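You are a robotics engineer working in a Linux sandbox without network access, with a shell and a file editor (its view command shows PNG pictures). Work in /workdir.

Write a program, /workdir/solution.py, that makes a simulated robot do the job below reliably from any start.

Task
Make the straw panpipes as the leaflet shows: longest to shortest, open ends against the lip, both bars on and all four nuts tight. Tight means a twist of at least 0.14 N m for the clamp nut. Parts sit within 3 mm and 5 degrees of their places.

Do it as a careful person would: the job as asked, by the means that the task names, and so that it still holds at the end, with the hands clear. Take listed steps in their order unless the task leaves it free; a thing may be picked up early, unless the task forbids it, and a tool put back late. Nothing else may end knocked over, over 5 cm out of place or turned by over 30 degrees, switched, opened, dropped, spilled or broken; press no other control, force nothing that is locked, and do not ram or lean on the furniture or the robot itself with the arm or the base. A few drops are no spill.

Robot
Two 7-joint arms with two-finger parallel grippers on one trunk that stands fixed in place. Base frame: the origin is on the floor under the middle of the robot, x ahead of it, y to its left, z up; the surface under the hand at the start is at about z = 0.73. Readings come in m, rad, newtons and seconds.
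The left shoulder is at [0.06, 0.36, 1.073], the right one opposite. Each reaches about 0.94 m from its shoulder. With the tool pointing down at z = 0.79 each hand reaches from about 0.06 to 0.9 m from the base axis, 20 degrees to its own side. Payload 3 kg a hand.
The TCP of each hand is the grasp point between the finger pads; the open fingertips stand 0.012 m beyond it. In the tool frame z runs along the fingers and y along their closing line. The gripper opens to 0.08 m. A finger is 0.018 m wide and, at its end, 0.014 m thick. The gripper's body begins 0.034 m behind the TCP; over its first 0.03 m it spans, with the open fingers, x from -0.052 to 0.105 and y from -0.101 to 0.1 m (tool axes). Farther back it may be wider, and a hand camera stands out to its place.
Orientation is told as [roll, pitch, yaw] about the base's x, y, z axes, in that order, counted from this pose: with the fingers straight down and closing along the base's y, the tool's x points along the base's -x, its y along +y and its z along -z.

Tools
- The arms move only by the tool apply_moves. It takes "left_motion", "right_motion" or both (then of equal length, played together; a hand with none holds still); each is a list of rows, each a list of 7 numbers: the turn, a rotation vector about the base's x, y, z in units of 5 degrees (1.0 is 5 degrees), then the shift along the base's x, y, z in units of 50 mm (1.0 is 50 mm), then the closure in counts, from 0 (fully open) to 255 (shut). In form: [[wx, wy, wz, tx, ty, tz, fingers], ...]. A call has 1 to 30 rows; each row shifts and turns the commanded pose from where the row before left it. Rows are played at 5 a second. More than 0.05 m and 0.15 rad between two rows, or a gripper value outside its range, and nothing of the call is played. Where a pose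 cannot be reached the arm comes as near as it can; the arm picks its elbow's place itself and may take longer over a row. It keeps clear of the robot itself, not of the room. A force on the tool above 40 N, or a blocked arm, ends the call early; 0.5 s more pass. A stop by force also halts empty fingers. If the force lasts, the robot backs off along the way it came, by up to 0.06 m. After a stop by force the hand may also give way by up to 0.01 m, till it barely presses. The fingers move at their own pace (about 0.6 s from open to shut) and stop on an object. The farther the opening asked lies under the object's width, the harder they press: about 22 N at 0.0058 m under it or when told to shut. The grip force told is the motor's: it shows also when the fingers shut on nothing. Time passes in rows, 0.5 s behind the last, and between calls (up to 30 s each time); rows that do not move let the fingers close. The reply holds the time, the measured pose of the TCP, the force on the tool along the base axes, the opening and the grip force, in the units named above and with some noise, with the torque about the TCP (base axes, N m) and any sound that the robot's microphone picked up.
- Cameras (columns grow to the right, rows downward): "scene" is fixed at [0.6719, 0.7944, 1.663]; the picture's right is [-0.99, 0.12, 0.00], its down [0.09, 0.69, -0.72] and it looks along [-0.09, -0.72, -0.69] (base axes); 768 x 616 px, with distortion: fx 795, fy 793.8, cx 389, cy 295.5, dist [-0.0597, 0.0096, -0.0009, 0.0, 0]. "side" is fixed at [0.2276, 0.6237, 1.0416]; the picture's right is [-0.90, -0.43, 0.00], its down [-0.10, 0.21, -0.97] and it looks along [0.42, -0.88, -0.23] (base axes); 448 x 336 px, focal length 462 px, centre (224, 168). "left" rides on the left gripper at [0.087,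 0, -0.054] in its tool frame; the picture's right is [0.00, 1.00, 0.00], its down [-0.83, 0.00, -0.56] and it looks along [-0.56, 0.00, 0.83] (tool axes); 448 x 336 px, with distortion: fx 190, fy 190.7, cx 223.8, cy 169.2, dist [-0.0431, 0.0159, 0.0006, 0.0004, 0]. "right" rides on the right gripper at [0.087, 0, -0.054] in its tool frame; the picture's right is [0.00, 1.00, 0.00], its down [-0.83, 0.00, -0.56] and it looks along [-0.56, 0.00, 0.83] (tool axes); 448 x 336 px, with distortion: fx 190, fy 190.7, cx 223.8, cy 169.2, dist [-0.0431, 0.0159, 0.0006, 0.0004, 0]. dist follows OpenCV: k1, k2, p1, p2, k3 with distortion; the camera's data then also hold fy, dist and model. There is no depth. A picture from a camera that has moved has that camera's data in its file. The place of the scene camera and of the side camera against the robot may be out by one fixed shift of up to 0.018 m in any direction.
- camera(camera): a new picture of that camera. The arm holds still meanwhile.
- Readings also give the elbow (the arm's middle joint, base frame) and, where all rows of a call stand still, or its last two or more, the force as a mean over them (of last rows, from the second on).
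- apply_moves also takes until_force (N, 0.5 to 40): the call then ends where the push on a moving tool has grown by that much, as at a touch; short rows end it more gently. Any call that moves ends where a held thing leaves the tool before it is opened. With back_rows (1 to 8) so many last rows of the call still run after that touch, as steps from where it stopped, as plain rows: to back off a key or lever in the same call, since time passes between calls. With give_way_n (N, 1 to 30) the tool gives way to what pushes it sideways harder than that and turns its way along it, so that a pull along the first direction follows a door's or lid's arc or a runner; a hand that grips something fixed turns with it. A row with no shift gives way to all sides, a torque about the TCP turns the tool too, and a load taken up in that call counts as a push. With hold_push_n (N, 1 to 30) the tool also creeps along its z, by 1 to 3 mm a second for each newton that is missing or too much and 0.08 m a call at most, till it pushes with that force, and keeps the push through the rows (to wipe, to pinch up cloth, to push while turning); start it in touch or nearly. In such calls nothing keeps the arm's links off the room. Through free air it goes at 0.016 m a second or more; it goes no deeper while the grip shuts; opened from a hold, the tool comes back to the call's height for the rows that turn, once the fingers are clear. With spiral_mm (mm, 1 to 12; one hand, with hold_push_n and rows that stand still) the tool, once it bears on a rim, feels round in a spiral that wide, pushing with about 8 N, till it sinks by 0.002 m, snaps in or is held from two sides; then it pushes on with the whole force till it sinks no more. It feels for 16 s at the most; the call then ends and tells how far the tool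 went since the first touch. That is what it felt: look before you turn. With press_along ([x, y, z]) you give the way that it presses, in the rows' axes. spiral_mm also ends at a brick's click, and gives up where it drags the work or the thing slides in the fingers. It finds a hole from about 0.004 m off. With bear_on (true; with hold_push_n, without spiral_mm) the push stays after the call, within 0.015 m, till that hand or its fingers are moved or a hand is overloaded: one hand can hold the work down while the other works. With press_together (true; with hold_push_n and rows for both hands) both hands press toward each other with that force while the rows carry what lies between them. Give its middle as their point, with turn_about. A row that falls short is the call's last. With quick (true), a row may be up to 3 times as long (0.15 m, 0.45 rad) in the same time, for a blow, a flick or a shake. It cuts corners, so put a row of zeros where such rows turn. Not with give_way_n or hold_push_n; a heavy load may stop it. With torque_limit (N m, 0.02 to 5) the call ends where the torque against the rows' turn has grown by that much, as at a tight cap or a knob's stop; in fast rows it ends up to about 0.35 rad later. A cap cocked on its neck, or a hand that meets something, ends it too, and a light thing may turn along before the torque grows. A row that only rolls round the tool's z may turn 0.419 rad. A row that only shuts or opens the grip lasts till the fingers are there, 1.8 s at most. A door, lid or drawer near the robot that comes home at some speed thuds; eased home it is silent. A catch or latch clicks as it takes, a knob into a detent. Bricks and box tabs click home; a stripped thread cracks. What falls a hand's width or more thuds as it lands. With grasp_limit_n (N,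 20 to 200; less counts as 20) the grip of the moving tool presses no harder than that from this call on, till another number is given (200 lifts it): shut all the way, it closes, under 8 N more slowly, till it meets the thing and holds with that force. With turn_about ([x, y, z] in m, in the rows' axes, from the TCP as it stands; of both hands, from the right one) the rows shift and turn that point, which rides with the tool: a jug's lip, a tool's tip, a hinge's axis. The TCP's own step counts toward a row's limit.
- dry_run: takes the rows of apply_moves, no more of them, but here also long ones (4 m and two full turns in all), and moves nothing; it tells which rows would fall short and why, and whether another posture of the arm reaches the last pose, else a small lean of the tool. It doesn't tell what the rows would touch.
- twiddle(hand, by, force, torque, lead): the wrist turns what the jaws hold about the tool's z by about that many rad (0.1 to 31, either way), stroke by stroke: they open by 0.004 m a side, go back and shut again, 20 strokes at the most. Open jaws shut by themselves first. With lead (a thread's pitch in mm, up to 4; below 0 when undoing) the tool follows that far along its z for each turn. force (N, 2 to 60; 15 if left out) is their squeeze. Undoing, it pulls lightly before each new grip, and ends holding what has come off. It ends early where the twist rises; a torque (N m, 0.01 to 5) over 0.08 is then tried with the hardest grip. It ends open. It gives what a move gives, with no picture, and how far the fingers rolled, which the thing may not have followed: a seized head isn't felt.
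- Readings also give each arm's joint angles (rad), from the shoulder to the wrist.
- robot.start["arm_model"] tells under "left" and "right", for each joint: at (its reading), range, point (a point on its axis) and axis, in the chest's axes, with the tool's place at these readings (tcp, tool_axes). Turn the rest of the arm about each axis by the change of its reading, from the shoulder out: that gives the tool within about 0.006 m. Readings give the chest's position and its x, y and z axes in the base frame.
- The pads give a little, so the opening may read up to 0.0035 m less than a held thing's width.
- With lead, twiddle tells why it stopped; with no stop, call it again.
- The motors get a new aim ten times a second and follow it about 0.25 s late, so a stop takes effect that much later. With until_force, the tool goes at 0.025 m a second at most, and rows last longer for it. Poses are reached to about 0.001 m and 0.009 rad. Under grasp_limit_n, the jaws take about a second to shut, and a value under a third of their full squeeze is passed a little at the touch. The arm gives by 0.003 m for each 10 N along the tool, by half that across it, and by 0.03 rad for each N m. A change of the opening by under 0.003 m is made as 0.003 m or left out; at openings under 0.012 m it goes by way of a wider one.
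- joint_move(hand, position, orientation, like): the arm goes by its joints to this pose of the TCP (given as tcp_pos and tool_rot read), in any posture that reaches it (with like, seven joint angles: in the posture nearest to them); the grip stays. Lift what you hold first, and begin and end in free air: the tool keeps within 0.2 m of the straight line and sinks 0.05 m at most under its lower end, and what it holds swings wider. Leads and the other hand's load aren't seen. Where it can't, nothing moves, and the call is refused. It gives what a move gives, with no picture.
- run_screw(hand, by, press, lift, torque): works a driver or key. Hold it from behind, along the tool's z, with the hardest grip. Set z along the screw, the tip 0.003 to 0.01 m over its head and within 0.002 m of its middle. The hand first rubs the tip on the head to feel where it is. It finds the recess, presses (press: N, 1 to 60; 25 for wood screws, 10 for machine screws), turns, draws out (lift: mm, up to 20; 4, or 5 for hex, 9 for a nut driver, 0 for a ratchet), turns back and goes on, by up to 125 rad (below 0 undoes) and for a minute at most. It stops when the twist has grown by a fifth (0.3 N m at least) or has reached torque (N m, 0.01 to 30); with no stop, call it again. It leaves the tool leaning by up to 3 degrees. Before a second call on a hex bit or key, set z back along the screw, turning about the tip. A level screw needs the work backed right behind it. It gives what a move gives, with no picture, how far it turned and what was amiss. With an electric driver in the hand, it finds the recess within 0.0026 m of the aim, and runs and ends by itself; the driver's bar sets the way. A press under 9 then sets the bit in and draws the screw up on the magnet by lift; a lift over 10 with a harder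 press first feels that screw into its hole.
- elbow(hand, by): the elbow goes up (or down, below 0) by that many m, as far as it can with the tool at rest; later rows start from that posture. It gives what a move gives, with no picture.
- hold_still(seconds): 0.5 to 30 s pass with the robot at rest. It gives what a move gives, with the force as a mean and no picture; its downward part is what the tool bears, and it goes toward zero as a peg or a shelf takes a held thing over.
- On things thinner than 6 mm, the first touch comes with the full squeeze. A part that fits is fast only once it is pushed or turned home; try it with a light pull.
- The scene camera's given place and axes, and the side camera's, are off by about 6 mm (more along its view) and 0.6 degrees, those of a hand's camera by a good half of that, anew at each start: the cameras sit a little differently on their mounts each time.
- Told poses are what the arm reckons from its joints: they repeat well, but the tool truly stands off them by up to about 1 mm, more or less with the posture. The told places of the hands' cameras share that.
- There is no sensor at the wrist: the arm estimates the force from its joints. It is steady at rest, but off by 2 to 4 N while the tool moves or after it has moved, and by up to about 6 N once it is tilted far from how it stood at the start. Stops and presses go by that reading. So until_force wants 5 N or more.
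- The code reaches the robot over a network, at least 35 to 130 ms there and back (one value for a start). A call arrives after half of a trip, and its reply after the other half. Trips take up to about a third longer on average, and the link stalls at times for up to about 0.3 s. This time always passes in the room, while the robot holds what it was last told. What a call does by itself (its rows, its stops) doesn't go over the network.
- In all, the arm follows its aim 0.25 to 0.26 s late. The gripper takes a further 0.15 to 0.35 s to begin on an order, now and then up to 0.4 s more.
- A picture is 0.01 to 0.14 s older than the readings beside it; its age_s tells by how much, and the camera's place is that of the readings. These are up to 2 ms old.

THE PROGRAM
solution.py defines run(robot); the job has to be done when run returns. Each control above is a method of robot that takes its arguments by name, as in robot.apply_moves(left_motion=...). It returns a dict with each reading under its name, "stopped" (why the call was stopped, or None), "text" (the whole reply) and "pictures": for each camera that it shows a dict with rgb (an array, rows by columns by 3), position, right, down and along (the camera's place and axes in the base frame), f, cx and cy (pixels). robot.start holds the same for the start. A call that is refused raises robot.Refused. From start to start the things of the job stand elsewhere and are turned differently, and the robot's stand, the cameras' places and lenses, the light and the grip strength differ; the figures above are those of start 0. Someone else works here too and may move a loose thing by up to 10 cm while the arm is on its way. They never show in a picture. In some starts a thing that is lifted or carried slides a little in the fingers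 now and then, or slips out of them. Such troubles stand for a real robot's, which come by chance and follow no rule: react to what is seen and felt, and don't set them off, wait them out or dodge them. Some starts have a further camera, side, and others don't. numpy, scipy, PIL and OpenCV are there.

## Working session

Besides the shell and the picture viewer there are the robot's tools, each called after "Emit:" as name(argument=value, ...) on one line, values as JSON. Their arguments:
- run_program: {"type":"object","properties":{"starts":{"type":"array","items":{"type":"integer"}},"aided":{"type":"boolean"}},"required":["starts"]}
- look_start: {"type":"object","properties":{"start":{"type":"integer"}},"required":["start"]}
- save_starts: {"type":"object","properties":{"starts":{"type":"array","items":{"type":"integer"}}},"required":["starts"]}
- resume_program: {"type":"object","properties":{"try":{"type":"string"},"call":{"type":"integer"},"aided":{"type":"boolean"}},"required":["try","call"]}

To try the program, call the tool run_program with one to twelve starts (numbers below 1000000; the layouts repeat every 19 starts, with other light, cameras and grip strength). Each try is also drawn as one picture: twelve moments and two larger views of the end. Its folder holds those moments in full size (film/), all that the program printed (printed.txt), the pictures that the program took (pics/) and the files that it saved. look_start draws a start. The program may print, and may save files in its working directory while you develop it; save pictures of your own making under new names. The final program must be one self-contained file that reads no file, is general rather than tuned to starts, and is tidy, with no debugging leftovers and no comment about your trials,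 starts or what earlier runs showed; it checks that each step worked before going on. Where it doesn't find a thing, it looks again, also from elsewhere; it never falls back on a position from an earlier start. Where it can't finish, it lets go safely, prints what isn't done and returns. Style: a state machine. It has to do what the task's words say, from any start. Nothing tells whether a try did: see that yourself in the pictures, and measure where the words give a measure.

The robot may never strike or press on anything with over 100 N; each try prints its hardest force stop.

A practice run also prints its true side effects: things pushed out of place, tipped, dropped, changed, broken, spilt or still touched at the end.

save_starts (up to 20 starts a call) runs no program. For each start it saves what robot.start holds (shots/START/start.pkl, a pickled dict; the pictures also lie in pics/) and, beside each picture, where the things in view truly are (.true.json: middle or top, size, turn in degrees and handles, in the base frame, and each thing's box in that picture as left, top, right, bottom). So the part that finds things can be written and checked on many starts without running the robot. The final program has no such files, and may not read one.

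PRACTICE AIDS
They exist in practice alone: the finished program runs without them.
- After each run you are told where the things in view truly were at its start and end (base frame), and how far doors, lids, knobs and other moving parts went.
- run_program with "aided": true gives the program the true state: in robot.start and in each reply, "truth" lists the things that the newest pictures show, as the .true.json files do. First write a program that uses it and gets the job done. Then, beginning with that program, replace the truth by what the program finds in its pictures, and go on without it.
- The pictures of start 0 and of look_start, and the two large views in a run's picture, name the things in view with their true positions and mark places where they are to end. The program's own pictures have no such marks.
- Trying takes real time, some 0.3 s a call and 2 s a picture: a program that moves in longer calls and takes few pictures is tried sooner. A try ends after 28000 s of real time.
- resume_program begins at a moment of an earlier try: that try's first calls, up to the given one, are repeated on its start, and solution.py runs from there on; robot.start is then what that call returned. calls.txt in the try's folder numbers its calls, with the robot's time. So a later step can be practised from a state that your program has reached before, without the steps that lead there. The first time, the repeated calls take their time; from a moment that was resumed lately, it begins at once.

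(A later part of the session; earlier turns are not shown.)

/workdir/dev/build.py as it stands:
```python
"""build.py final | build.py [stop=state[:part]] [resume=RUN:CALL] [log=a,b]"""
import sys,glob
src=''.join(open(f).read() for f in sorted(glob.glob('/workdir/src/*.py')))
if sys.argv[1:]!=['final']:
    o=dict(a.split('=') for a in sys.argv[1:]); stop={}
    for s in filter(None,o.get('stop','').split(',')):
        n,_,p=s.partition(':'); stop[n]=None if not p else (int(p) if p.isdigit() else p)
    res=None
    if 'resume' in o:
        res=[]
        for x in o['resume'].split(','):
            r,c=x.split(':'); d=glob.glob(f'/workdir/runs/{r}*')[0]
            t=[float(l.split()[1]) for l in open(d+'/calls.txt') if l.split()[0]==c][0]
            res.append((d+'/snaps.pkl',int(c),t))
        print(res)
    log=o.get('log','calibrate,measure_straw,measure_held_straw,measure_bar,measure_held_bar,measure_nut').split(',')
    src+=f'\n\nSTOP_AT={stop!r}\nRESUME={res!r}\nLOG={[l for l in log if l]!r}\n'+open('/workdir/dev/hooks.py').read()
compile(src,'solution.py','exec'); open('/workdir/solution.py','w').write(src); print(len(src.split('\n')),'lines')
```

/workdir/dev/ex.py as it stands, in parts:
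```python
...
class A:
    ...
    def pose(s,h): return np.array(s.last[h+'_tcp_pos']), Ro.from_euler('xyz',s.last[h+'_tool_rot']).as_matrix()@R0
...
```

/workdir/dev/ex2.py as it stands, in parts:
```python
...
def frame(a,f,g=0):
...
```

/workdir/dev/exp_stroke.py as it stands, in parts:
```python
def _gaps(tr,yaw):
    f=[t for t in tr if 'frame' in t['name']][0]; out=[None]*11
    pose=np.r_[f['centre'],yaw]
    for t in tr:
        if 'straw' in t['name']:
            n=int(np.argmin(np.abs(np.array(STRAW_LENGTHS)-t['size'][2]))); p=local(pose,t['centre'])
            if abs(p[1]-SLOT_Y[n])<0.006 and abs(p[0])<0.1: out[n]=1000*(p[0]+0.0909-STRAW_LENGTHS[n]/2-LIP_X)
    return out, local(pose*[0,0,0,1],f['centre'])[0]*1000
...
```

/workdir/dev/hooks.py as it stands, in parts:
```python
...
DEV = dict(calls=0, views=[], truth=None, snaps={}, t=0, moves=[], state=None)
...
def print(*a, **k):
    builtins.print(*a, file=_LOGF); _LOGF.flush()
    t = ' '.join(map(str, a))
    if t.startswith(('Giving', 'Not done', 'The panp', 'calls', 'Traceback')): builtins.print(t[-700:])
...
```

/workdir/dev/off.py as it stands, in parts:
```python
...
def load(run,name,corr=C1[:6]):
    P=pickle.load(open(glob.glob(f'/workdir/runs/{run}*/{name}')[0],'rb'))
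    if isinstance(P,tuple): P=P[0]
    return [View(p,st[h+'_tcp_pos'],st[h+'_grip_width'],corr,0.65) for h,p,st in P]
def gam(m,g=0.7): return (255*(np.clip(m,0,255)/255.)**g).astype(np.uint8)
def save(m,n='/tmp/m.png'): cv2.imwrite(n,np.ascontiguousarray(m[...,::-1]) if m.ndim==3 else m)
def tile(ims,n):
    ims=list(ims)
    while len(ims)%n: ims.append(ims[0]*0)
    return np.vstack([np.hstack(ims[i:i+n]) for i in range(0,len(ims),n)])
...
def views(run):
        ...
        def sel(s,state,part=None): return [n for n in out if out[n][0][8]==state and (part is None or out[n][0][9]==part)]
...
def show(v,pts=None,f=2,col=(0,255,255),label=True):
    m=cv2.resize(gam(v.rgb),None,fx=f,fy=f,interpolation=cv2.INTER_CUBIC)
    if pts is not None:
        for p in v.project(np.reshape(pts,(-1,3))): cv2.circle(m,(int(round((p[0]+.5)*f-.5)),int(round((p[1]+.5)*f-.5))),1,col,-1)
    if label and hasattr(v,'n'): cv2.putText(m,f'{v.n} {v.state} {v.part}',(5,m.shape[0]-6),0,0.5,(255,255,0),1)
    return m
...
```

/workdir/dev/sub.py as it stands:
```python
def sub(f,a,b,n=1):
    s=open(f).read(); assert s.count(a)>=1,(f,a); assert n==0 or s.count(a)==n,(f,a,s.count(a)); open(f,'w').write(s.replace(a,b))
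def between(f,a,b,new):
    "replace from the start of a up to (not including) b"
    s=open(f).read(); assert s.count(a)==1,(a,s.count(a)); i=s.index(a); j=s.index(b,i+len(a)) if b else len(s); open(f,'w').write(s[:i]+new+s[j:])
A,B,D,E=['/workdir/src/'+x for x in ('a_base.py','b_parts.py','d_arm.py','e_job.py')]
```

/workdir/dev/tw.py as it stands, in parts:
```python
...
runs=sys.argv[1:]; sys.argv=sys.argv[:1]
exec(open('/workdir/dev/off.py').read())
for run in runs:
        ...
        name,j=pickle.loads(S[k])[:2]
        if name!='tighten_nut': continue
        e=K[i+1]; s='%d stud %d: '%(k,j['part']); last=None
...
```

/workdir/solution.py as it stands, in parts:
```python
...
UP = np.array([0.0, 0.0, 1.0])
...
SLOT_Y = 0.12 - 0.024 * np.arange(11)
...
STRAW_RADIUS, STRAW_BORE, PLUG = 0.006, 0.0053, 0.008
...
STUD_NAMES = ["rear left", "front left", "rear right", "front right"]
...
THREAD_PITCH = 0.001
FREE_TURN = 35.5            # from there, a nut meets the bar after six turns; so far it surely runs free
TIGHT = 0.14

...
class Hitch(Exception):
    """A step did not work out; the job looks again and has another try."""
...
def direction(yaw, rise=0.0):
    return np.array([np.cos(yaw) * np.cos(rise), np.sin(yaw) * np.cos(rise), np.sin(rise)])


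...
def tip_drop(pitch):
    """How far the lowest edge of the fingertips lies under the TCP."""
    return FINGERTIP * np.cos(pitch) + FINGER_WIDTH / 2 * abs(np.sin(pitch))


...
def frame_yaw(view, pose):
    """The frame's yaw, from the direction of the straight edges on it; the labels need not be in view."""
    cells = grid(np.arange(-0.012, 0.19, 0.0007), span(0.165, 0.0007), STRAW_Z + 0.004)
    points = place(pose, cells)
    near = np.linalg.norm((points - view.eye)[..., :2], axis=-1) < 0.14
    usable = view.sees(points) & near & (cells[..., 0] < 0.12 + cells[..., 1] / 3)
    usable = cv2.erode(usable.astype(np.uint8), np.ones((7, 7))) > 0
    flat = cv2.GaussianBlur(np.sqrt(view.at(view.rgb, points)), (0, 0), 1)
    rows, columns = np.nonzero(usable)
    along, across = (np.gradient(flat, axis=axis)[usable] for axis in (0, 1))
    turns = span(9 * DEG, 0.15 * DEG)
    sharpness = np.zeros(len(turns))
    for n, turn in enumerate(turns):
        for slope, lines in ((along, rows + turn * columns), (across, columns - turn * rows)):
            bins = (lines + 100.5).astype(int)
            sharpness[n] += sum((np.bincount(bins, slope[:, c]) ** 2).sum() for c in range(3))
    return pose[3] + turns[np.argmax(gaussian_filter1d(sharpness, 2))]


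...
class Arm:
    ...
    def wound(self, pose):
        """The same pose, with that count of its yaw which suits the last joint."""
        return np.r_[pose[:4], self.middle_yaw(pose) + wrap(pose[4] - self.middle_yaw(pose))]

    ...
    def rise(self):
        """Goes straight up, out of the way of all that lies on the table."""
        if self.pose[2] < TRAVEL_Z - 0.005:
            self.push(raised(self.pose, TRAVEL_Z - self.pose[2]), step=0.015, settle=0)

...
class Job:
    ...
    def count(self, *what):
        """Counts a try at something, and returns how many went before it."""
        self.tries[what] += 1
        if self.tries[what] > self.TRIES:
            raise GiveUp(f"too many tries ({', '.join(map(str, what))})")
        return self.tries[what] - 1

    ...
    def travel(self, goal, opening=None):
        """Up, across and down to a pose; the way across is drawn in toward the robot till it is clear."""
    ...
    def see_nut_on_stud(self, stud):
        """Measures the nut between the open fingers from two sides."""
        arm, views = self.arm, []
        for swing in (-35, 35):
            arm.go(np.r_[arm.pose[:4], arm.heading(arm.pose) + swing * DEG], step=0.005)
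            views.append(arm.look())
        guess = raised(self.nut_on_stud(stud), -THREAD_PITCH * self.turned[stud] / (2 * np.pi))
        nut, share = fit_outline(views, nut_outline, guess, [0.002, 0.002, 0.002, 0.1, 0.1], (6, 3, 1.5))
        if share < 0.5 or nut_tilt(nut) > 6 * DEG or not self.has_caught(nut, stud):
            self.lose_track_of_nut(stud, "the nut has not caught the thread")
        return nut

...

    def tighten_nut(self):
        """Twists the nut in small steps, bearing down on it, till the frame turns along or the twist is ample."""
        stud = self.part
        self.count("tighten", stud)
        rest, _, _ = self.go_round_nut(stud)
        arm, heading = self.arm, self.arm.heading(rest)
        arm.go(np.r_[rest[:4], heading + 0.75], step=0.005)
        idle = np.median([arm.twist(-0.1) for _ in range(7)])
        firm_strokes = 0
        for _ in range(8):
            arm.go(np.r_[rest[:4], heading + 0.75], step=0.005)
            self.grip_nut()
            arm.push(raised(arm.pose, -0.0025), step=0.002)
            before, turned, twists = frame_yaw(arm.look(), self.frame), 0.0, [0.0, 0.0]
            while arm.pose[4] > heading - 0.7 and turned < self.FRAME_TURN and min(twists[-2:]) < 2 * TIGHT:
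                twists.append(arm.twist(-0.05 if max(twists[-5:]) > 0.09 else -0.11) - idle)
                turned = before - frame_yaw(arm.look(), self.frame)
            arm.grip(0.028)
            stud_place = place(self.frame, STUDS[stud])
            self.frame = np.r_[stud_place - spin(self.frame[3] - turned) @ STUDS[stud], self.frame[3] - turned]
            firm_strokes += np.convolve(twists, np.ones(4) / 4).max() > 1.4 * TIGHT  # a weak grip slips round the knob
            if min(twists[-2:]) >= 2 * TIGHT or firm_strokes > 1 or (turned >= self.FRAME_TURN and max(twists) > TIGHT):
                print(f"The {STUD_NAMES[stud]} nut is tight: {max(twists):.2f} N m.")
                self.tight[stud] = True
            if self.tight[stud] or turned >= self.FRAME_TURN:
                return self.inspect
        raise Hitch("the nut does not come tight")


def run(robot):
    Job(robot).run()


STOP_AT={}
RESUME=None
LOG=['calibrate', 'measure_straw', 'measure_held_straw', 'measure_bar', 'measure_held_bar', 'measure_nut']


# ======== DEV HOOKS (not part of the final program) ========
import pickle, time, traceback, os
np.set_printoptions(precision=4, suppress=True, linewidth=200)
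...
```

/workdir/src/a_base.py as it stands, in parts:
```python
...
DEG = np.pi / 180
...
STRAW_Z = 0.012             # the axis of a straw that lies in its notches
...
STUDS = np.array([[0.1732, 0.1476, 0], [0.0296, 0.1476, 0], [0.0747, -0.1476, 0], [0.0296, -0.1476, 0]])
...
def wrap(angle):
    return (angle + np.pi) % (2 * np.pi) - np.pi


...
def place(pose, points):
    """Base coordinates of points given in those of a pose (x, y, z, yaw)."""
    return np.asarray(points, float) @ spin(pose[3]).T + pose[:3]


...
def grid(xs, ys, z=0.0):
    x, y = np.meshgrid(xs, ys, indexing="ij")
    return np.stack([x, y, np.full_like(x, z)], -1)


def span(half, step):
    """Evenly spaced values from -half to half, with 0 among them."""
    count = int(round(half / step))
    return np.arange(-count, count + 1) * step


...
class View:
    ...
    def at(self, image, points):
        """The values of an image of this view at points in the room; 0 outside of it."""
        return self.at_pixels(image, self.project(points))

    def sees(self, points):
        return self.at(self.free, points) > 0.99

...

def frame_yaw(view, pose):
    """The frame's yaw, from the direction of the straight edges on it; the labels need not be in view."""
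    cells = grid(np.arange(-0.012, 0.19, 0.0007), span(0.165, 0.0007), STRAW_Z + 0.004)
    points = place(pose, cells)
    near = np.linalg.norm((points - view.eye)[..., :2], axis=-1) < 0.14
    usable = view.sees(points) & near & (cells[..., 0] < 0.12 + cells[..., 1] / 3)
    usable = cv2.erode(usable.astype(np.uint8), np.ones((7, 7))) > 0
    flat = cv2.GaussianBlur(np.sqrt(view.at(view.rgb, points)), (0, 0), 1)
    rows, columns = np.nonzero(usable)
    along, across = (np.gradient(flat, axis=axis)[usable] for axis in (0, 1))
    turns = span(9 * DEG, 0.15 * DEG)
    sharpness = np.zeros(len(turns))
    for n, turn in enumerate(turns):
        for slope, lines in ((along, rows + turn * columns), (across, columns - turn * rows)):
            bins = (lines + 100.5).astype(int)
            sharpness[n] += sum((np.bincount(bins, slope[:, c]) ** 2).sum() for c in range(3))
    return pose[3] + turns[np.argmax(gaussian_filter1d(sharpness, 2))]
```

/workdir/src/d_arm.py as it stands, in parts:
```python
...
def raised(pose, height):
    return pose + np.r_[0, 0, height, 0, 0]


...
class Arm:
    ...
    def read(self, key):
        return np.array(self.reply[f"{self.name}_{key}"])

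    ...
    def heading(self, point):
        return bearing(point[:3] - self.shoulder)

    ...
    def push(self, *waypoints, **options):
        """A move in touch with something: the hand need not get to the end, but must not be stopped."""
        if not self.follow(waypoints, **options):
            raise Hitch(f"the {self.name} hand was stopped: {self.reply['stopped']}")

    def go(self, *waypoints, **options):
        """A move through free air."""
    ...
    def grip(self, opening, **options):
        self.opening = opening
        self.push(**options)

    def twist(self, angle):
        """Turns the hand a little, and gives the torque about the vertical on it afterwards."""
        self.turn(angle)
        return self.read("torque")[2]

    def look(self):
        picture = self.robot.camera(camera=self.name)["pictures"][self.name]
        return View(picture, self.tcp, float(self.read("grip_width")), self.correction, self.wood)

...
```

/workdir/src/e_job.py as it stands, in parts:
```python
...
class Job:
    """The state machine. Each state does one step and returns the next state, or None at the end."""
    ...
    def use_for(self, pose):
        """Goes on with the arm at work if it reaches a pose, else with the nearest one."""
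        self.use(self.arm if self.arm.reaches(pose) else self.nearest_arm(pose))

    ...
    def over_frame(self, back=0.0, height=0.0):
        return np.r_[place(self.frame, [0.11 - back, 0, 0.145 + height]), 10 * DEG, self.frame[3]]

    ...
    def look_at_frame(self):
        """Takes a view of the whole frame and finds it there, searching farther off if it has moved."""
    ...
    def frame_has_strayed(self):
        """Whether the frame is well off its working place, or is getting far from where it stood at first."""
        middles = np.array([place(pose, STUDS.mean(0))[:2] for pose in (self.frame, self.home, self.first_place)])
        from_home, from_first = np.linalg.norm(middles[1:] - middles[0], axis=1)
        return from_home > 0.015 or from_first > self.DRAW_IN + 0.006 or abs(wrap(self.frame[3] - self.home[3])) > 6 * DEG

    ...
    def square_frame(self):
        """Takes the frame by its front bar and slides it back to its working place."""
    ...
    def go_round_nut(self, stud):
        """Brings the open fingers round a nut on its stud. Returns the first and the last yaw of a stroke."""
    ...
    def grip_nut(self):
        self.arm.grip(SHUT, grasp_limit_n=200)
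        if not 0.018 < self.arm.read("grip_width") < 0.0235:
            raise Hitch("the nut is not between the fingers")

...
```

```bash
cd /workdir; cat > /tmp/t.py <<'EOF'
exec(open('/workdir/dev/off.py').read())
ims=[]
for run,a,b in (('040_start55',853,1040),('040_start50',832,960)):
    V=views(run); s=''
    for n in V.sel('tighten_nut',2):
        if a<n<b:
            v=V[n]
            if v.opening<0.025: s+='%d:%.1f '%(n,(frame_yaw(v,v.frame)-v.frame[3])/DEG)
    print(run,s)
V=views('040_start55'); N=[n for n in V.sel('tighten_nut',2) if V[n].opening<0.025][:3]
for n in N:
    v=V[n]; cells=grid(np.arange(-0.012,0.19,0.0007),span(0.165,0.0007),STRAW_Z+0.004); P=place(v.frame,cells)
    near=np.linalg.norm((P-v.eye)[...,:2],axis=-1)<0.14; us=v.sees(P)&near&(cells[...,0]<0.12+cells[...,1]/3)
    m=gam(v.at(v.rgb,P)); m[~us]=m[~us]//3
    ims+=[show(v,f=1),cv2.resize(m,(448,336))]
save(tile(ims,2))
EOF
python3 /tmp/t.py
```

```text
040_start55 873:1.3 875:0.3 877:0.0 901:1.5 903:0.3 927:1.6 929:0.4 953:1.8 955:0.4 979:1.8 981:0.4 1005:0.9 1007:0.2 1009:-0.2 1011:-0.2 1013:-0.2 1015:-0.2 1017:-0.2 1019:-0.2 1021:-0.2 1023:0.0 1025:-0.2 1027:-0.2 1029:-0.2 1031:-0.2 1033:-0.2 1035:-0.2 1037:-0.2 1039:-0.2 
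040_start50 852:2.1 854:2.2 856:-0.1 880:2.2 882:2.2 884:0.0 914:1.8 916:1.6 918:0.0 954:0.9 956:0.9 958:0.7 
```

View /tmp/m.png

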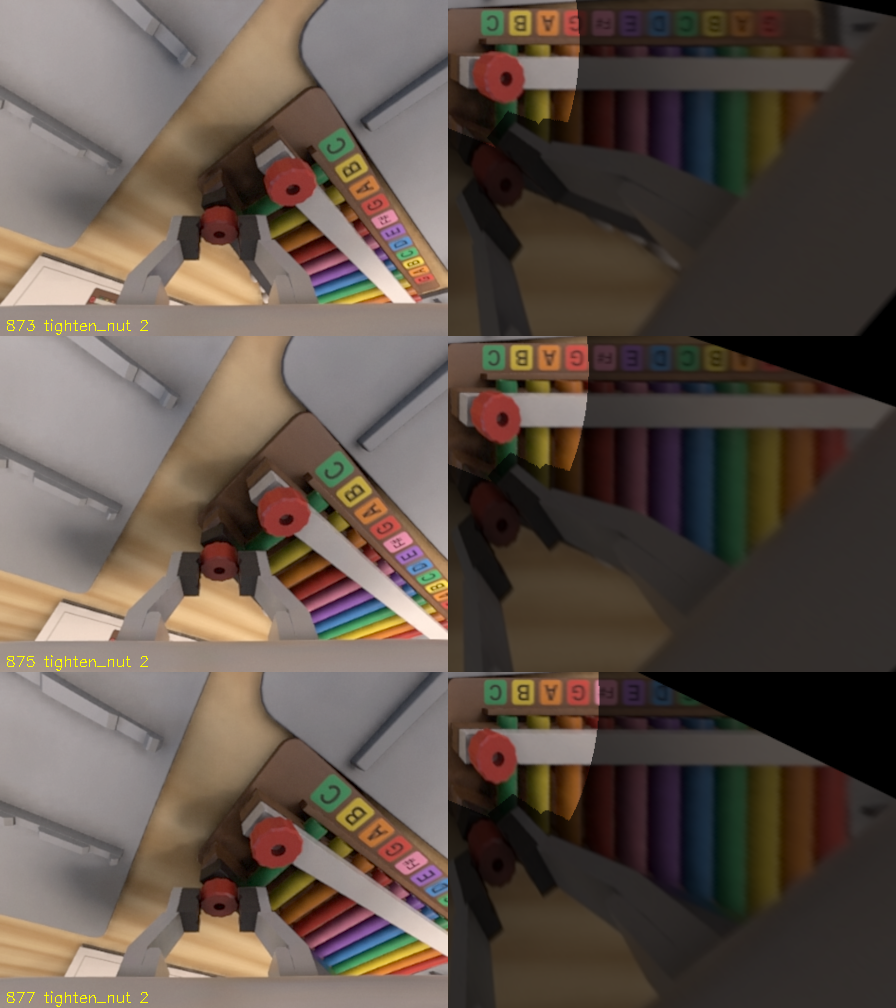

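```bash
cd /workdir; cat > /tmp/t.py <<'EOF'
exec(open('/workdir/dev/off.py').read())
from multiprocessing import Pool
src=open('/workdir/src/a_base.py').read(); src=src[src.index('def frame_yaw'):]
F={}
for r in (0.14,0.17,0.2,0.25):
    exec(src.replace('< 0.14','< %s'%r)); F[r]=frame_yaw
def one(d):
    run=d.split('/')[-1]; V=views(run); out=[]
    for stud in range(4):
        N=[n for n in V.sel('tighten_nut',stud) if V[n].opening<0.025]
        for n in N[:14]:
            v=V[n]; out.append([stud]+[(f(v,v.frame)-v.frame[3])/DEG for f in F.values()])
    return out
with Pool(6) as p: R=np.array(sum(p.map(one,sorted(glob.glob('/workdir/runs/040*'))),[]))
for s in range(4):
    x=R[R[:,0]==s][:,1:]; print(s,len(x),'mean',x.mean(0).round(2),'sd',x.std(0).round(2),'min',x.min(0).round(1),'max',x.max(0).round(1))
EOF
nproc; time python3 /tmp/t.py
```

```text
2
0 168 mean [-0.19 -0.2  -0.2  -0.2 ] sd [0.15 0.16 0.16 0.16] min [-0.7 -0.7 -0.7 -0.7] max [0.3 0.3 0.3 0.3]
1 168 mean [0.07 0.05 0.01 0.  ] sd [0.13 0.12 0.13 0.12] min [-0.2 -0.2 -0.3 -0.3] max [0.6 0.3 0.3 0.3]
2 168 mean [ 0.18  0.06  0.04 -0.02] sd [0.5  0.39 0.4  0.21] min [-0.4 -0.3 -0.3 -0.3] max [2.2 2.7 2.7 1.6]
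3 168 mean [-0.02 -0.05 -0.08 -0.07] sd [0.18 0.17 0.17 0.16] min [-0.8 -0.8 -0.6 -0.4] max [0.4 0.3 0.3 0.3]
real	2m6.555s
user	3m35.926s
sys	0m25.558s
```

```bash
cd /workdir; cat > dev/ang.py <<'EOF'
import sys
runs=sys.argv[1:]; sys.argv=sys.argv[:1]
exec(open('/workdir/dev/off.py').read())
for run in runs:
    d=glob.glob(f'/workdir/runs/{run}*')[0]
    V=pickle.load(open(d+'/views.pkl','rb'))
    for stud in range(4):
        R=[v for v in V if v[8]=='tighten_nut' and v[9]==stud and v[4]<0.025 and v[10]]
        rows=[]
        for v in R:
            p=place(v[7],STUDS[stud]); n=[t for t in v[10] if 'nut' in t['name'] and np.linalg.norm(np.array(t['centre'][:2])-p[:2])<0.015]
            f=[t for t in v[10] if 'frame' in t['name']]
            if n and f:
                key=[k for k in n[0] if 'turn' in k or 'yaw' in k][0]
                rows.append((n[0][key],f[0][key],v[11][2],v[12][2]))
        if not rows: continue
        r=np.array(rows,float); a=np.unwrap((r[:,0]-r[:,1])*DEG)/DEG; a=a[-1]-a
        idle=np.median(r[a<-35,2]) if (a<-35).any() else 0
        print(run[4:],stud,'idle %.2f Fz %.1f'%(idle,np.median(r[:,3])),' '.join('%d:%d%s'%(x,100*(t-idle),'*%d'%(f-r[0,1]) if abs(f-r[0,1])>0.7 else '') for x,t,f in zip(a,r[:,2],r[:,1]) if x>-36))
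EOF
python3 - <<'EOF'
import pickle,glob
V=pickle.load(open('/workdir/runs/040_start55/views.pkl','rb')); print([t for t in V[-1][10] if 'nut' in t['name']])
EOF
python3 dev/ang.py 040_start55 040_start48 040_start51 040_start53 040_start50 040_start38 040_start42 040_start47
```

```text
[{'name': 'clamp nut', 'centre': [0.767, -0.074, 0.771], 'size': [0.022, 0.022, 0.014], 'yaw': 124.0, 'tilt': 0, 'foot_top_z': [0.764, 0.778]}, {'name': 'clamp nut', 'centre': [0.662, -0.368, 0.771], 'size': [0.022, 0.022, 0.014], 'yaw': 138.0, 'tilt': 0, 'foot_top_z': [0.764, 0.778]}]
start55 0 idle -0.01 Fz 3.9 -33:4 -31:2 -28:-3 -26:-1 -22:-3 -19:2 -17:9 -14:11 -13:8 -9:14 -7:17 -5:15 -2:8 0:18 0:22*-2
start55 2 idle -0.04 Fz 3.7 -34:8 -32:9 -28:4 -26:4 -23:3 -23:5 -17:13 -14:11 -10:17 -9:20 -5:15 -3:7 0:11 0:4*-3
start48 0 idle 0.03 Fz 4.5 -34:0 -27:3 -21:-9 -18:-11 -18:-4 -14:-4 -9:1 -4:16 -1:34 0:38
start48 3 idle 0.01 Fz 5.9 -29:0 -23:5 -16:2 -10:19 -8:25 -5:10 -3:37 0:51
start51 1 idle -0.17 Fz 4.1 -34:11 -31:15 -29:-11 -26:9 -23:7 -21:11 -18:10 -12:12 -7:28 -5:23 -2:38 0:32
start51 2 idle -0.14 Fz 3.7 -35:2 -28:20 -25:2 -23:16 -20:38 -17:16 -14:13 -12:11 -9:11 -8:14 -7:20 -7:15 -7:15 -7:20 -7:27 -7:30 -7:14 -7:7 -6:21 -6:18*-1 -3:52*-1 -3:-4*-1 0:22*-4
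start53 1 idle 0.01 Fz 2.8 -34:11 -31:-4 -27:1 -25:-4 -23:-1 -20:6 -17:10 -15:0 -12:17 -10:17 -8:24 -5:17 -3:35 0:26
start53 3 idle 0.00 Fz 2.6 -31:-14*1 -24:-2*1 -18:2*1 -14:5*1 -14:-13*1 -14:-3*1 -14:17 -12:19 -9:11 -7:37 -5:21 -2:33 -2:-2 -2:15 -2:16 -1:5 -1:10 -1:20 -1:17 -1:4 -1:7 -1:-15 -1:-7 -1:15 -1:30 0:31
start50 1 idle 0.00 Fz 6.3 -33:2 -27:18 -21:11 -14:19 -8:39 -6:34 -3:54 0:46
start50 3 idle 0.03 Fz 5.8 -30:11 -24:18 -21:23 -18:13 -15:18 -13:14 -10:18 -9:19 -9:16 -8:20 -8:23 -8:9 -8:0 -8:5 -8:15 -5:24 -3:31 0:32
start38 1 idle -0.03 Fz 3.8 -32:1 -26:-2 -20:18 -17:20 -14:8 -11:6 -8:1 -6:24 -3:27 -1:31 0:34
start38 3 idle -0.03 Fz 4.8 -34:0 -31:-3 -28:22 -25:10 -22:9 -20:-12 -17:-2 -16:17 -15:-6 -15:-7 -15:11 -15:-12 -15:-1 -15:-15 -15:-24 -15:-20 -12:24 -10:24 -7:28 -7:-4 -7:20 -7:16 -7:20 -6:8 -6:12 -6:7 -6:-13 -6:-13 -6:5 -6:-4 -6:8 -6:19 -3:18 -2:31*-1 0:26*-1
start42 0 idle 0.11 Fz 3.5 -30:-8 -24:9 -21:12 -18:10 -16:-7 -13:-14 -11:-3*-1 -8:0*-1 -5:8*-1 -2:14*-1 0:18*-1
start42 3 idle 0.02 Fz 4.3 -31:3 -25:-3 -19:11 -16:6 -13:5 -11:9 -8:10 -5:17 -2:26 -1:21 -1:32 0:37
start47 0 idle -0.10 Fz 4.8 -29:4 -23:9 -17:9 -11:26 -8:33 -5:35 -2:43 0:51
start47 2 idle 0.00 Fz 4.7 -35:8 -33:6 -30:-1 -27:8 -24:-4 -21:3 -19:1 -16:3 -13:7 -11:0 -8:2 -5:7 -2:17 0:17
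```

```bash
cd /workdir; grep -n "inspect\|tighten" runs/040_start55/log.txt | tail -32 | head -8; cat > dev/exp_tight.py <<'EOF'

def _angles(s,stud):
    tr=DEV['truth']; p=place(s.frame,STUDS[stud]); n=[t for t in tr if 'nut' in t['name'] and np.linalg.norm(np.array(t['centre'][:2])-p[:2])<0.02]
    f=[t for t in tr if 'frame' in t['name']]
    return (n[0]['yaw']-f[0]['yaw'] if n and f else 0),(f[0]['yaw'] if f else 0)
def inspect(s):
    s.use_for(s.over_frame()); s.look_at_frame()
    for stud in STUDLIST:
        s.part=stud; a0=None
        for press in PRESSES:
            rest,_,_=s.go_round_nut(stud); arm=s.arm; heading=arm.heading(rest); out=''; done=False
            for stroke in range(3):
                arm.go(np.r_[rest[:4],heading+0.75],step=0.005); F0=arm.read('contact_force')[2]
                s.grip_nut(); arm.push(raised(arm.pose,-press),step=0.002); arm.look(); a,f0=_angles(s,stud); a0=a if a0 is None else a0; last=a; still=0
                out+=' | Fz %.0f g %.0f:'%(arm.read('contact_force')[2]-F0,arm.read('gripper_force'))
                while arm.pose[4]>heading-0.7 and not done:
                    t=arm.twist(-0.07); arm.look(); a,f=_angles(s,stud); still=still+1 if abs(wrap((a-last)*DEG))<1.2*DEG else 0; last=a
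                    out+=' %d:%d%s'%((a0-a+20)%360-20,100*t,'*%d'%(f0-f) if f!=f0 else ''); done=f0-f>=2 or still>7
                out+=' Fz %.0f'%(arm.read('contact_force')[2]-F0)
                arm.grip(0.028)
                if done: break
            builtins.print(stud,press,out[-260:]); s.look_at_frame()
        if s.frame_has_strayed(): s.square_frame(); s.look_at_frame()
Job.inspect=inspect
STUDLIST=[0,2]; PRESSES=[0.0025,0.005,0.008,0.011]
EOF

```

```text
111:[398 t=628] inspect None right 
120:[480 t=771] inspect 1 left 
128:[546 t=891] inspect 2 right 
140:[630 t=1041] inspect 3 right 
141:[633 t=1045] tighten_nut 0 right 
144:[749 t=1118] inspect 0 right 
145:[752 t=1122] tighten_nut 1 right 
148:[850 t=1187] inspect 1 right 
```

```bash
cd /workdir; python3 dev/build.py resume=040_start55:630 && cat dev/exp_tight.py >> solution.py
```

```text
[('/workdir/runs/040_start55/snaps.pkl', 630, 1040.9)]
1844 lines
```

Emit:
resume_program(try="040_start55", call=630, aided=true)

```text
start 55: the program ran to its end; ended at 1338 s after 402 calls; force stops 0; side effects: none; picture: runs/041_start55/film.png
truly, at the start (base frame, m): panpipe frame middle [0.724, -0.22, 0.752], turned -90.0 degrees; long straw pipe middle [0.656, -0.477, 0.75], turned -90.0 degrees; long straw pipe middle [0.643, 0.121, 0.75], turned -90.0 degrees; long straw pipe middle [0.633, -0.603, 0.75], turned -90.0 degrees; long straw pipe middle [0.628, 0.205, 0.75], turned -90.0 degrees; long straw pipe middle [0.619, 0.037, 0.75], turned -90.0 degrees; long straw pipe middle [0.612, -0.519, 0.749], turned -90.0 degrees; long straw pipe middle [0.604, -0.005, 0.75], turned -90.0 degrees; short straw pipe middle [0.6, 0.163, 0.75], turned -90.0 degrees; short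 straw pipe middle [0.595, -0.561, 0.75], turned -90.0 degrees; short straw pipe middle [0.589, 0.079, 0.75], turned -90.0 degrees; short straw pipe middle [0.587, -0.435, 0.75], turned -90.0 degrees; clamp bar middle [0.533, -0.22, 0.748], turned -90.0 degrees; clamp bar middle [0.577, -0.22, 0.748], turned -90.0 degrees; clamp nut middle [0.764, 0.015, 0.743], turned 116.0 degrees; clamp nut middle [0.811, -0.452, 0.743], turned 151.0 degrees
truly, at the end (base frame, m): panpipe frame middle [0.694, -0.22, 0.752], turned -95.0 degrees; long straw pipe middle [0.739, -0.104, 0.748], turned -96.0 degrees; long straw pipe middle [0.726, -0.126, 0.748], turned -96.0 degrees; long straw pipe middle [0.713, -0.149, 0.748], turned -96.0 degrees; long straw pipe middle [0.706, -0.173, 0.748], turned -95.0 degrees; long straw pipe middle [0.695, -0.196, 0.748], turned -95.0 degrees; long straw pipe middle [0.685, -0.219, 0.748], turned -95.0 degrees; long straw pipe middle [0.675, -0.242, 0.748], turned -95.0 degrees; short straw pipe middle [0.669, -0.266, 0.748], turned -96.0 degrees; short straw pipe middle [0.66, -0.289, 0.748], turned -96.0 degrees; short straw pipe middle [0.653, -0.313, 0.748], turned -95.0 degrees; short straw pipe middle [0.649, -0.335, 0.748], turned -95.0 degrees; clamp bar middle [0.633, -0.215, 0.759], turned -95.0 degrees; clamp bar middle [0.727, -0.222, 0.759], turned -114.0 degrees; clamp nut middle [0.791, -0.08, 0.771], turned 106.0 degrees; clamp nut middle [0.664, -0.365, 0.771], turned 124.0 degrees
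0 0.0025  3:0 7:0 11:-7 15:-1 19:1 23:-4 27:2 32:-1 36:7 39:-3 44:-2 47:-2 51:-2 55:-6 59:-10 63:-5 67:-8 71:6 75:4 79:-8 83:2 Fz 5 | Fz 4 g 29: 86:1 90:10 94:6 98:9 102:7 106:6 110:0 113:-1 117:4 120:7 124:19 127:25 130:26 134:31 137:49 140:28*1 143:46*1 145:22*3 Fz 3
0 0.005  | Fz 8 g 30: 145:28*1 145:20*1 145:10*1 145:3*1 145:-13*1 145:13*1 145:26*1 146:24*1 Fz 3
0 0.008  | Fz 14 g 29: 146:18 146:8 146:1 146:5 146:11 146:31 146:39 147:30 Fz 8
0 0.011  | Fz 17 g 29: 147:9 147:18 147:3 147:12 147:-6 147:-8 148:28 148:39 Fz 10
2 0.0025  8:5 12:6 16:3 20:-1 24:0 28:-3 32:-6 36:-18 40:-7 44:6 47:-10 51:-3 55:10 59:8 63:-2 67:-1 71:-12 75:-14 79:-15 83:-2 Fz 4 | Fz 4 g 29: 86:10 90:9 94:4 98:2 102:-5 106:0 109:1 114:5 118:-10 121:-11 125:1 128:13 132:13 135:21 139:21 142:33 145:35 147:12*2 Fz 4
2 0.005  | Fz 11 g 29: 147:16 148:9 148:16 148:11 148:7 148:13 149:42 149:47*3 Fz 4
2 0.008  | Fz 17 g 29: 150:15 150:24 150:16 150:17 150:-4 150:-4 150:-2 151:39 Fz 8
2 0.011  | Fz 22 g 29: 151:12 151:16 151:16 151:17 151:10 151:1 151:6 151:34 Fz 14
Not done: the rear left nut, the front left nut, the rear right nut, the front right nut.
calls 1032 t 1337.7 cpu 7
```

```bash
cd /workdir; cat > /tmp/e.py <<'EOF'
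exec(open('/workdir/dev/sub.py').read())
sub(A,'''FREE_TURN = 35.5            # from there, a nut meets the bar after six turns; so far it surely runs free
''','''FULL_TURN = 12 * np.pi      # from there, a nut meets the bar after six turns
FREE_TURN = 35.5            # so far it surely runs free
''')
sub(A,'''    near = np.linalg.norm((points - view.eye)[..., :2], axis=-1) < 0.14
''','''    near = np.linalg.norm((points - view.eye)[..., :2], axis=-1) < 0.25
''')
sub(E,'-THREAD_PITCH * self.turned[stud] / (2 * np.pi))','-THREAD_PITCH * min(self.turned[stud], FULL_TURN) / (2 * np.pi))')
between(E,'    def tighten_nut(self):','\n\ndef run(robot)','''    def tighten_nut(self):
        """Twists the nut stroke by stroke, till the twist is ample or the frame turns along."""
        stud = self.part
        self.count("tighten", stud)
        centre, _, _ = self.go_round_nut(stud)
        arm, yaw = self.arm, self.frame[3]
        start = np.r_[centre[:4], arm.heading(centre) + 0.75]
        arm.go(start, step=0.005)
        idle = [arm.twist(-0.1) for _ in range(7)]
        firm_strokes = 0
        for _ in range(8):
            arm.go(start, step=0.005)
            twists, ample, gives = self.tightening_stroke(stud, start[4] - 1.45, idle)
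            firm_strokes += np.convolve(twists, np.ones(4) / 4).max() > 1.4 * TIGHT  # a weak grip slips round the knob
            if gives:
                self.look_at_frame()
            frame_turned = yaw - self.frame[3] > 0.8 * self.FRAME_TURN
            if ample or firm_strokes > 1 or (frame_turned and max(twists) > TIGHT):
                print(f"The {STUD_NAMES[stud]} nut is tight: {max(twists):.2f} N m.")
                self.tight[stud] = True
            if self.tight[stud] or gives:
                return self.inspect
        raise Hitch("the nut does not come tight")

    def tightening_stroke(self, stud, last_yaw, idle):
        """Turns the nut in small steps, bearing down on it; adds the torques read while it runs free to idle.

        Returns the twists over idle, whether they became ample, and whether the frame seems to turn along."""
        arm, twists, ample, gives = self.arm, [0.0, 0.0], False, False
        self.grip_nut()
        arm.push(raised(arm.pose, -0.0025), step=0.002)
        while arm.pose[4] > last_yaw and not (ample or gives):
            runs_free = self.turned[stud] < FULL_TURN - 0.1
            step = 0.11 if runs_free and twists[-1] < TIGHT else 0.05
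            self.turned[stud] += step
            torque = arm.twist(-step)
            if runs_free:
                idle.append(torque)
            twists.append(torque - np.median(idle))
            ample = min(twists[-2:]) > 2 * TIGHT and self.turned[stud] > FULL_TURN + 0.35
            gives = self.frame[3] - frame_yaw(arm.look(), self.frame) > self.FRAME_TURN
        arm.grip(0.028)
        return twists, ample, gives
''')
EOF
python3 /tmp/e.py; grep -n "^\[\(8\|9\|10\)[0-9] " runs/040_start53/log.txt
python3 - <<'EOF'
s=open('/workdir/dev/exp_stroke.py').read()
s=s[:s.index('def inspect(s)')]+'''def inspect(s):
    s.use_for(s.over_frame()); s.look_at_frame(); arm=s.arm; number=2
    for case in CASES:
        c=dict(dy=0,yaw=0,pitch=0,depth=0.003,step=0.002,side=0,x=0); c.update(case); out=[]
        for stroke in ((0.005,-0.005) if _gaps(DEV['truth'],s.frame[3])[0][number]>4 else (-0.005,0.005)):
            g0,f0=_gaps(DEV['truth'],s.frame[3])
            top=place(s.frame,[s.BETWEEN_RAILS+c['x']+stroke/2,SLOT_Y[number]+c['dy'],STRAW_Z+STRAW_RADIUS])
            touch=arm.wound(np.r_[top+tip_drop(c['pitch']*DEG)*UP,c['pitch']*DEG,s.frame[3]+c['yaw']*DEG])
            s.travel(raised(touch,0.006),0.0)
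            pressed=raised(touch,-c['depth'])
            end=pressed-np.r_[stroke*direction(s.frame[3])+c['side']*direction(s.frame[3]+np.pi/2),0,0]
            F0=arm.read('contact_force')
            arm.push(pressed,step=0.002); arm.push(end,step=c['step'])
            F=arm.read('contact_force')-F0; e=(arm.tcp-end[:3])*1000
            arm.rise(); s.look_at_frame(); g1,f1=_gaps(DEV['truth'],s.frame[3])
            out.append('%+d: %4.1f>%4.1f fr %4.1f F %4.1f %4.1f ex %4.1f'%(stroke*1000,g0[number],g1[number],f1-f0,F[0],F[2],e[0]))
        builtins.print(' | '.join(out),case)
Job.inspect=inspect
CASES=[{},dict(step=0.0005),dict(step=0.006),dict(depth=0.0012),dict(depth=0.007),dict(dy=0.003),dict(dy=-0.003),dict(yaw=90),dict(pitch=10),dict(pitch=-10),dict(x=0.04),dict(yaw=30),{},dict(side=0.003),dict(side=-0.003),{}]
'''
open('/workdir/dev/exp_stroke2.py','w').write(s)
EOF
python3 dev/build.py resume=040_start53:91 && cat dev/exp_stroke2.py >> solution.py
```

```text
22:[83 t=126] lay_straw 2 right 
24:[88 t=135] seat_straw 2 right 
26:[91 t=140] inspect 2 right 
27:[94 t=143] seat_straw 2 right 
29:[97 t=150] inspect 2 right 
30:[100 t=153] seat_straw 2 right 
32:[103 t=161] inspect 2 right 
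33:[106 t=164] seat_straw 2 right 
35:[109 t=172] inspect 2 right 
[('/workdir/runs/040_start53/snaps.pkl', 91, 140.2)]
1861 lines
```

Emit:
resume_program(try="040_start53", call=91, aided=true)

```text
start 53: the program ran to its end; ended at 492 s after 228 calls; force stops 0; side effects: none; picture: runs/042_start53/film.png
truly, at the start (base frame, m): panpipe frame middle [0.723, -0.22, 0.752], turned -90.0 degrees; long straw pipe middle [0.656, -0.477, 0.75], turned -90.0 degrees; long straw pipe middle [0.644, 0.121, 0.75], turned -90.0 degrees; long straw pipe middle [0.633, -0.603, 0.75], turned -90.0 degrees; long straw pipe middle [0.628, 0.205, 0.75], turned -90.0 degrees; long straw pipe middle [0.619, 0.037, 0.75], turned -90.0 degrees; long straw pipe middle [0.612, -0.519, 0.749], turned -90.0 degrees; long straw pipe middle [0.604, -0.005, 0.75], turned -90.0 degrees; short straw pipe middle [0.601, 0.163, 0.75], turned -90.0 degrees; short straw pipe middle [0.595, -0.561, 0.75], turned -90.0 degrees; short straw pipe middle [0.59, 0.079, 0.75], turned -90.0 degrees; short straw pipe middle [0.587, -0.435, 0.75], turned -90.0 degrees; clamp bar middle [0.54, -0.225, 0.748], turned -90.0 degrees; clamp bar middle [0.584, -0.225, 0.748], turned -90.0 degrees; clamp nut middle [0.783, 0.009, 0.743], turned 170.0 degrees; clamp nut middle [0.758, -0.43, 0.743], turned 88.0 degrees
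truly, at the end (base frame, m): panpipe frame middle [0.69, -0.217, 0.752], turned -90.0 degrees; long straw pipe middle [0.725, -0.097, 0.748], turned -90.0 degrees; long straw pipe middle [0.712, -0.121, 0.748], turned -90.0 degrees; long straw pipe middle [0.702, -0.144, 0.748], turned -90.0 degrees; long straw pipe middle [0.628, 0.205, 0.75], turned -90.0 degrees; long straw pipe middle [0.619, 0.037, 0.75], turned -90.0 degrees; long straw pipe middle [0.612, -0.519, 0.749], turned -90.0 degrees; long straw pipe middle [0.604, -0.005, 0.75], turned -90.0 degrees; short straw pipe middle [0.601, 0.163, 0.75], turned -90.0 degrees; short straw pipe middle [0.595, -0.561, 0.75], turned -90.0 degrees; short straw pipe middle [0.59, 0.079, 0.75], turned -90.0 degrees; short straw pipe middle [0.587, -0.435, 0.75], turned -90.0 degrees; clamp bar middle [0.525, -0.225, 0.748], turned -90.0 degrees; clamp bar middle [0.569, -0.225, 0.748], turned -90.0 degrees; clamp nut middle [0.783, 0.009, 0.743], turned 169.0 degrees; clamp nut middle [0.758, -0.43, 0.743], turned 88.0 degrees
+5:  5.1> 4.2 fr -0.0 F  1.8  4.7 ex  1.8 | -5:  4.2> 5.2 fr -0.1 F -4.2  6.7 ex  0.0 {}
+5:  5.2> 5.2 fr -0.0 F  2.8  4.3 ex  1.6 | -5:  5.2> 4.1 fr  1.2 F -2.0  7.3 ex  0.4 {'step': 0.0005}
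+5:  4.1> 3.2 fr -0.3 F  1.4  2.4 ex  1.3 | -5:  3.2> 4.1 fr  0.2 F -2.6  2.9 ex  0.3 {'step': 0.006}
+5:  4.1> 4.1 fr  0.2 F -0.2  3.5 ex  0.8 | -5:  4.1> 4.1 fr -0.1 F -1.7  3.3 ex  0.1 {'depth': 0.0012}
+5:  4.1> 4.1 fr  0.0 F  5.0 11.0 ex  4.5 | -5:  4.1> 4.8 fr  2.7 F -4.3 11.8 ex -0.1 {'depth': 0.007}
+5:  4.8> 0.9 fr -0.2 F  1.3  3.7 ex  1.3 | -5:  0.9> 1.7 fr  2.8 F -5.6  6.7 ex -0.7 {'dy': 0.003}
-5:  1.7> 3.7 fr -0.2 F -4.1  7.0 ex -0.4 | +5:  3.7>-0.3 fr  0.1 F  3.3  5.4 ex  2.0 {'dy': -0.003}
-5: -0.3> 1.6 fr  2.3 F -2.1  5.0 ex -0.5 | +5:  1.6>-0.2 fr -1.6 F  4.2  3.3 ex  2.0 {'yaw': 90}
-5: -0.2> 0.8 fr -0.1 F -2.7  4.3 ex  0.3 | +5:  0.8>-0.2 fr -0.0 F  1.7  4.6 ex  2.0 {'pitch': 10}
-5: -0.2>-0.4 fr  1.6 F -3.1  7.1 ex -0.7 | +5: -0.4> 0.7 fr -1.1 F  3.5  5.3 ex  1.1 {'pitch': -10}
-5:  0.7> 0.6 fr  1.2 F -2.3  6.7 ex -0.2 | +5:  0.6>-0.3 fr -0.2 F  1.2  9.1 ex  0.7 {'x': 0.04}
-5: -0.3> 3.7 fr  0.0 F -1.3  3.5 ex  0.1 | +5:  3.7>-0.2 fr -0.3 F  1.7  4.2 ex  0.9 {'yaw': 30}
-5: -0.2> 0.6 fr  0.4 F -4.4  4.9 ex -0.9 | +5:  0.6>-0.3 fr -0.3 F  1.3  3.3 ex  1.3 {}
-5: -0.3> 0.7 fr  1.0 F -2.1  5.0 ex  0.3 | +5:  0.7>-0.2 fr -1.2 F  3.5  2.7 ex  1.3 {'side': 0.003}
-5: -0.2> 0.4 fr  3.2 F -2.2  6.8 ex  0.5 | +5:  0.4>-0.5 fr -1.4 F  2.5  6.2 ex  2.0 {'side': -0.003}
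-5: -0.5>-0.5 fr  1.2 F -1.7  3.6 ex  0.8 | +5: -0.5> 0.5 fr -1.0 F  2.2  5.5 ex  1.5 {}
Not done: 9 straws, straw 3 at the lip, the white bar, the black bar, the rear left nut, the front left nut, the rear right nut, the front right nut.
calls 319 t 492.3 cpu 6
```

```bash
cd /workdir; sed -i 's/^CASES=.*/CASES=[dict(dy=d) for d in (0.003,-0.003,0.005,-0.005,0.009,-0.009,0)]+[dict(yaw=y) for y in (30,-30,45,15)]+[dict(dy=d) for d in (0.003,-0.003,0.005,-0.005)]+[dict(yaw=30),dict(yaw=30,dy=0.004),dict(dy=0.004,depth=0.002),dict(dy=-0.004,depth=0.002),{}]/; s/(0.005,-0.005) if/(0.007,-0.005) if/; s/else (-0.005,0.005)/else (-0.005,0.007)/' dev/exp_stroke2.py; python3 dev/build.py resume=040_start53:91 && cat dev/exp_stroke2.py >> solution.py
```

```text
[('/workdir/runs/040_start53/snaps.pkl', 91, 140.2)]
1861 lines
```

Emit:
resume_program(try="040_start53", call=91, aided=true)

```text
start 53: the program ran to its end; ended at 581 s after 284 calls; force stops 0; side effects: none; picture: runs/043_start53/film.png
truly, at the start (base frame, m): panpipe frame middle [0.723, -0.22, 0.752], turned -90.0 degrees; long straw pipe middle [0.656, -0.477, 0.75], turned -90.0 degrees; long straw pipe middle [0.644, 0.121, 0.75], turned -90.0 degrees; long straw pipe middle [0.633, -0.603, 0.75], turned -90.0 degrees; long straw pipe middle [0.628, 0.205, 0.75], turned -90.0 degrees; long straw pipe middle [0.619, 0.037, 0.75], turned -90.0 degrees; long straw pipe middle [0.612, -0.519, 0.749], turned -90.0 degrees; long straw pipe middle [0.604, -0.005, 0.75], turned -90.0 degrees; short straw pipe middle [0.601, 0.163, 0.75], turned -90.0 degrees; short straw pipe middle [0.595, -0.561, 0.75], turned -90.0 degrees; short straw pipe middle [0.59, 0.079, 0.75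], turned -90.0 degrees; short straw pipe middle [0.587, -0.435, 0.75], turned -90.0 degrees; clamp bar middle [0.54, -0.225, 0.748], turned -90.0 degrees; clamp bar middle [0.584, -0.225, 0.748], turned -90.0 degrees; clamp nut middle [0.783, 0.009, 0.743], turned 170.0 degrees; clamp nut middle [0.758, -0.43, 0.743], turned 88.0 degrees
truly, at the end (base frame, m): panpipe frame middle [0.68, -0.215, 0.752], turned -88.0 degrees; long straw pipe middle [0.711, -0.094, 0.748], turned -88.0 degrees; long straw pipe middle [0.699, -0.118, 0.748], turned -88.0 degrees; long straw pipe middle [0.689, -0.142, 0.748], turned -88.0 degrees; long straw pipe middle [0.628, 0.205, 0.75], turned -90.0 degrees; long straw pipe middle [0.619, 0.037, 0.75], turned -90.0 degrees; long straw pipe middle [0.612, -0.519, 0.749], turned -90.0 degrees; long straw pipe middle [0.604, -0.005, 0.75], turned -90.0 degrees; short straw pipe middle [0.601, 0.163, 0.75], turned -90.0 degrees; short straw pipe middle [0.595, -0.561, 0.75], turned -90.0 degrees; short straw pipe middle [0.59, 0.079, 0.75], turned -90.0 degrees; short straw pipe middle [0.587, -0.435, 0.75], turned -90.0 degrees; clamp bar middle [0.522, -0.226, 0.748], turned -89.0 degrees; clamp bar middle [0.566, -0.225, 0.748], turned -89.0 degrees; clamp nut middle [0.783, 0.009, 0.743], turned 169.0 degrees; clamp nut middle [0.758, -0.43, 0.743], turned 88.0 degrees
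+7:  5.2> 0.2 fr -0.1 F  2.3  3.1 ex  2.1 | -5:  0.2> 5.2 fr  0.1 F -3.2  4.0 ex -0.3 {'dy': 0.003}
+7:  5.2> 0.2 fr -0.2 F  3.1  4.6 ex  1.8 | -5:  0.2> 4.2 fr -0.1 F -2.9  6.8 ex -0.4 {'dy': -0.003}
+7:  4.2>-0.7 fr -0.1 F  2.2  3.6 ex  2.7 | -5: -0.7> 4.2 fr  0.2 F -3.1  6.0 ex  0.2 {'dy': 0.005}
+7:  4.2>-0.6 fr -0.5 F  2.7  3.8 ex  1.8 | -5: -0.6> 4.3 fr  0.1 F -2.4  4.0 ex -0.2 {'dy': -0.005}
+7:  4.3>-0.6 fr -0.1 F  2.9  2.7 ex  1.2 | -5: -0.6> 4.3 fr  0.1 F -2.7  3.5 ex -0.1 {'dy': 0.009}
+7:  4.3> 0.5 fr -1.7 F  2.8  1.4 ex  2.2 | -5:  0.5> 3.4 fr  1.4 F -4.8  7.8 ex -0.3 {'dy': -0.009}
-5:  3.4> 4.4 fr  0.0 F -0.3  3.3 ex -0.3 | +7:  4.4> 3.4 fr -0.0 F  3.0  4.2 ex  2.1 {'dy': 0}
-5:  3.4> 4.4 fr  2.2 F -4.9  8.3 ex -0.3 | +7:  4.4>-0.7 fr  0.3 F  1.9  4.6 ex  1.5 {'yaw': 30}
-5: -0.7> 2.1 fr  1.6 F -3.0  5.7 ex -0.6 | +7:  2.1>-0.4 fr -3.6 F  3.4  5.0 ex  1.3 {'yaw': -30}
-5: -0.4> 1.1 fr  3.5 F -4.8  6.7 ex  0.0 | +7:  1.1>-0.4 fr -3.5 F  3.0  1.6 ex  1.1 {'yaw': 45}
-5: -0.4> 2.6 fr  0.0 F -4.1  6.2 ex -0.5 | +7:  2.6>-0.0 fr -2.1 F  3.5  4.8 ex  1.7 {'yaw': 15}
-5: -0.0> 1.8 fr  1.5 F -2.3  4.6 ex -0.0 | +7:  1.8>-0.9 fr -2.0 F  2.7  3.9 ex  2.6 {'dy': 0.003}
-5: -0.9> 3.0 fr  0.6 F -5.1  5.6 ex -0.3 | +7:  3.0>-0.0 fr -0.0 F  3.2  3.0 ex  1.6 {'dy': -0.003}
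-5: -0.0> 0.9 fr  2.1 F -2.3  7.1 ex  0.2 | +7:  0.9>-0.7 fr -3.2 F  2.6  4.9 ex  1.6 {'dy': 0.005}
-5: -0.7> 1.2 fr  2.5 F -3.9  7.6 ex -0.8 | +7:  1.2>-0.4 fr -4.3 F  5.4  4.1 ex  2.7 {'dy': -0.005}
-5: -0.4> 3.6 fr  1.0 F -3.9  6.7 ex -0.4 | +7:  3.6>-0.3 fr -1.2 F  2.1  2.9 ex  1.8 {'yaw': 30}
-5: -0.3> 2.7 fr  1.1 F -3.8  6.5 ex -0.1 | +7:  2.7>-0.2 fr -1.3 F  2.4  4.5 ex  1.8 {'yaw': 30, 'dy': 0.004}
-5: -0.2> 2.6 fr  1.6 F -1.4  2.7 ex -0.2 | +7:  2.6>-0.1 fr -1.9 F  2.7  3.3 ex  1.5 {'dy': 0.004, 'depth': 0.002}
-5: -0.1> 3.8 fr  0.1 F -3.3  4.1 ex -0.3 | +7:  3.8>-0.0 fr -1.5 F  2.9  3.7 ex  1.4 {'dy': -0.004, 'depth': 0.002}
-5: -0.0> 0.9 fr  0.3 F -3.8  5.8 ex -0.0 | +7:  0.9>-0.1 fr -0.1 F  2.4  3.7 ex  2.6 {}
Not done: 9 straws, straw 3 at the lip, the white bar, the black bar, the rear left nut, the front left nut, the rear right nut, the front right nut.
calls 375 t 580.5 cpu 7
```

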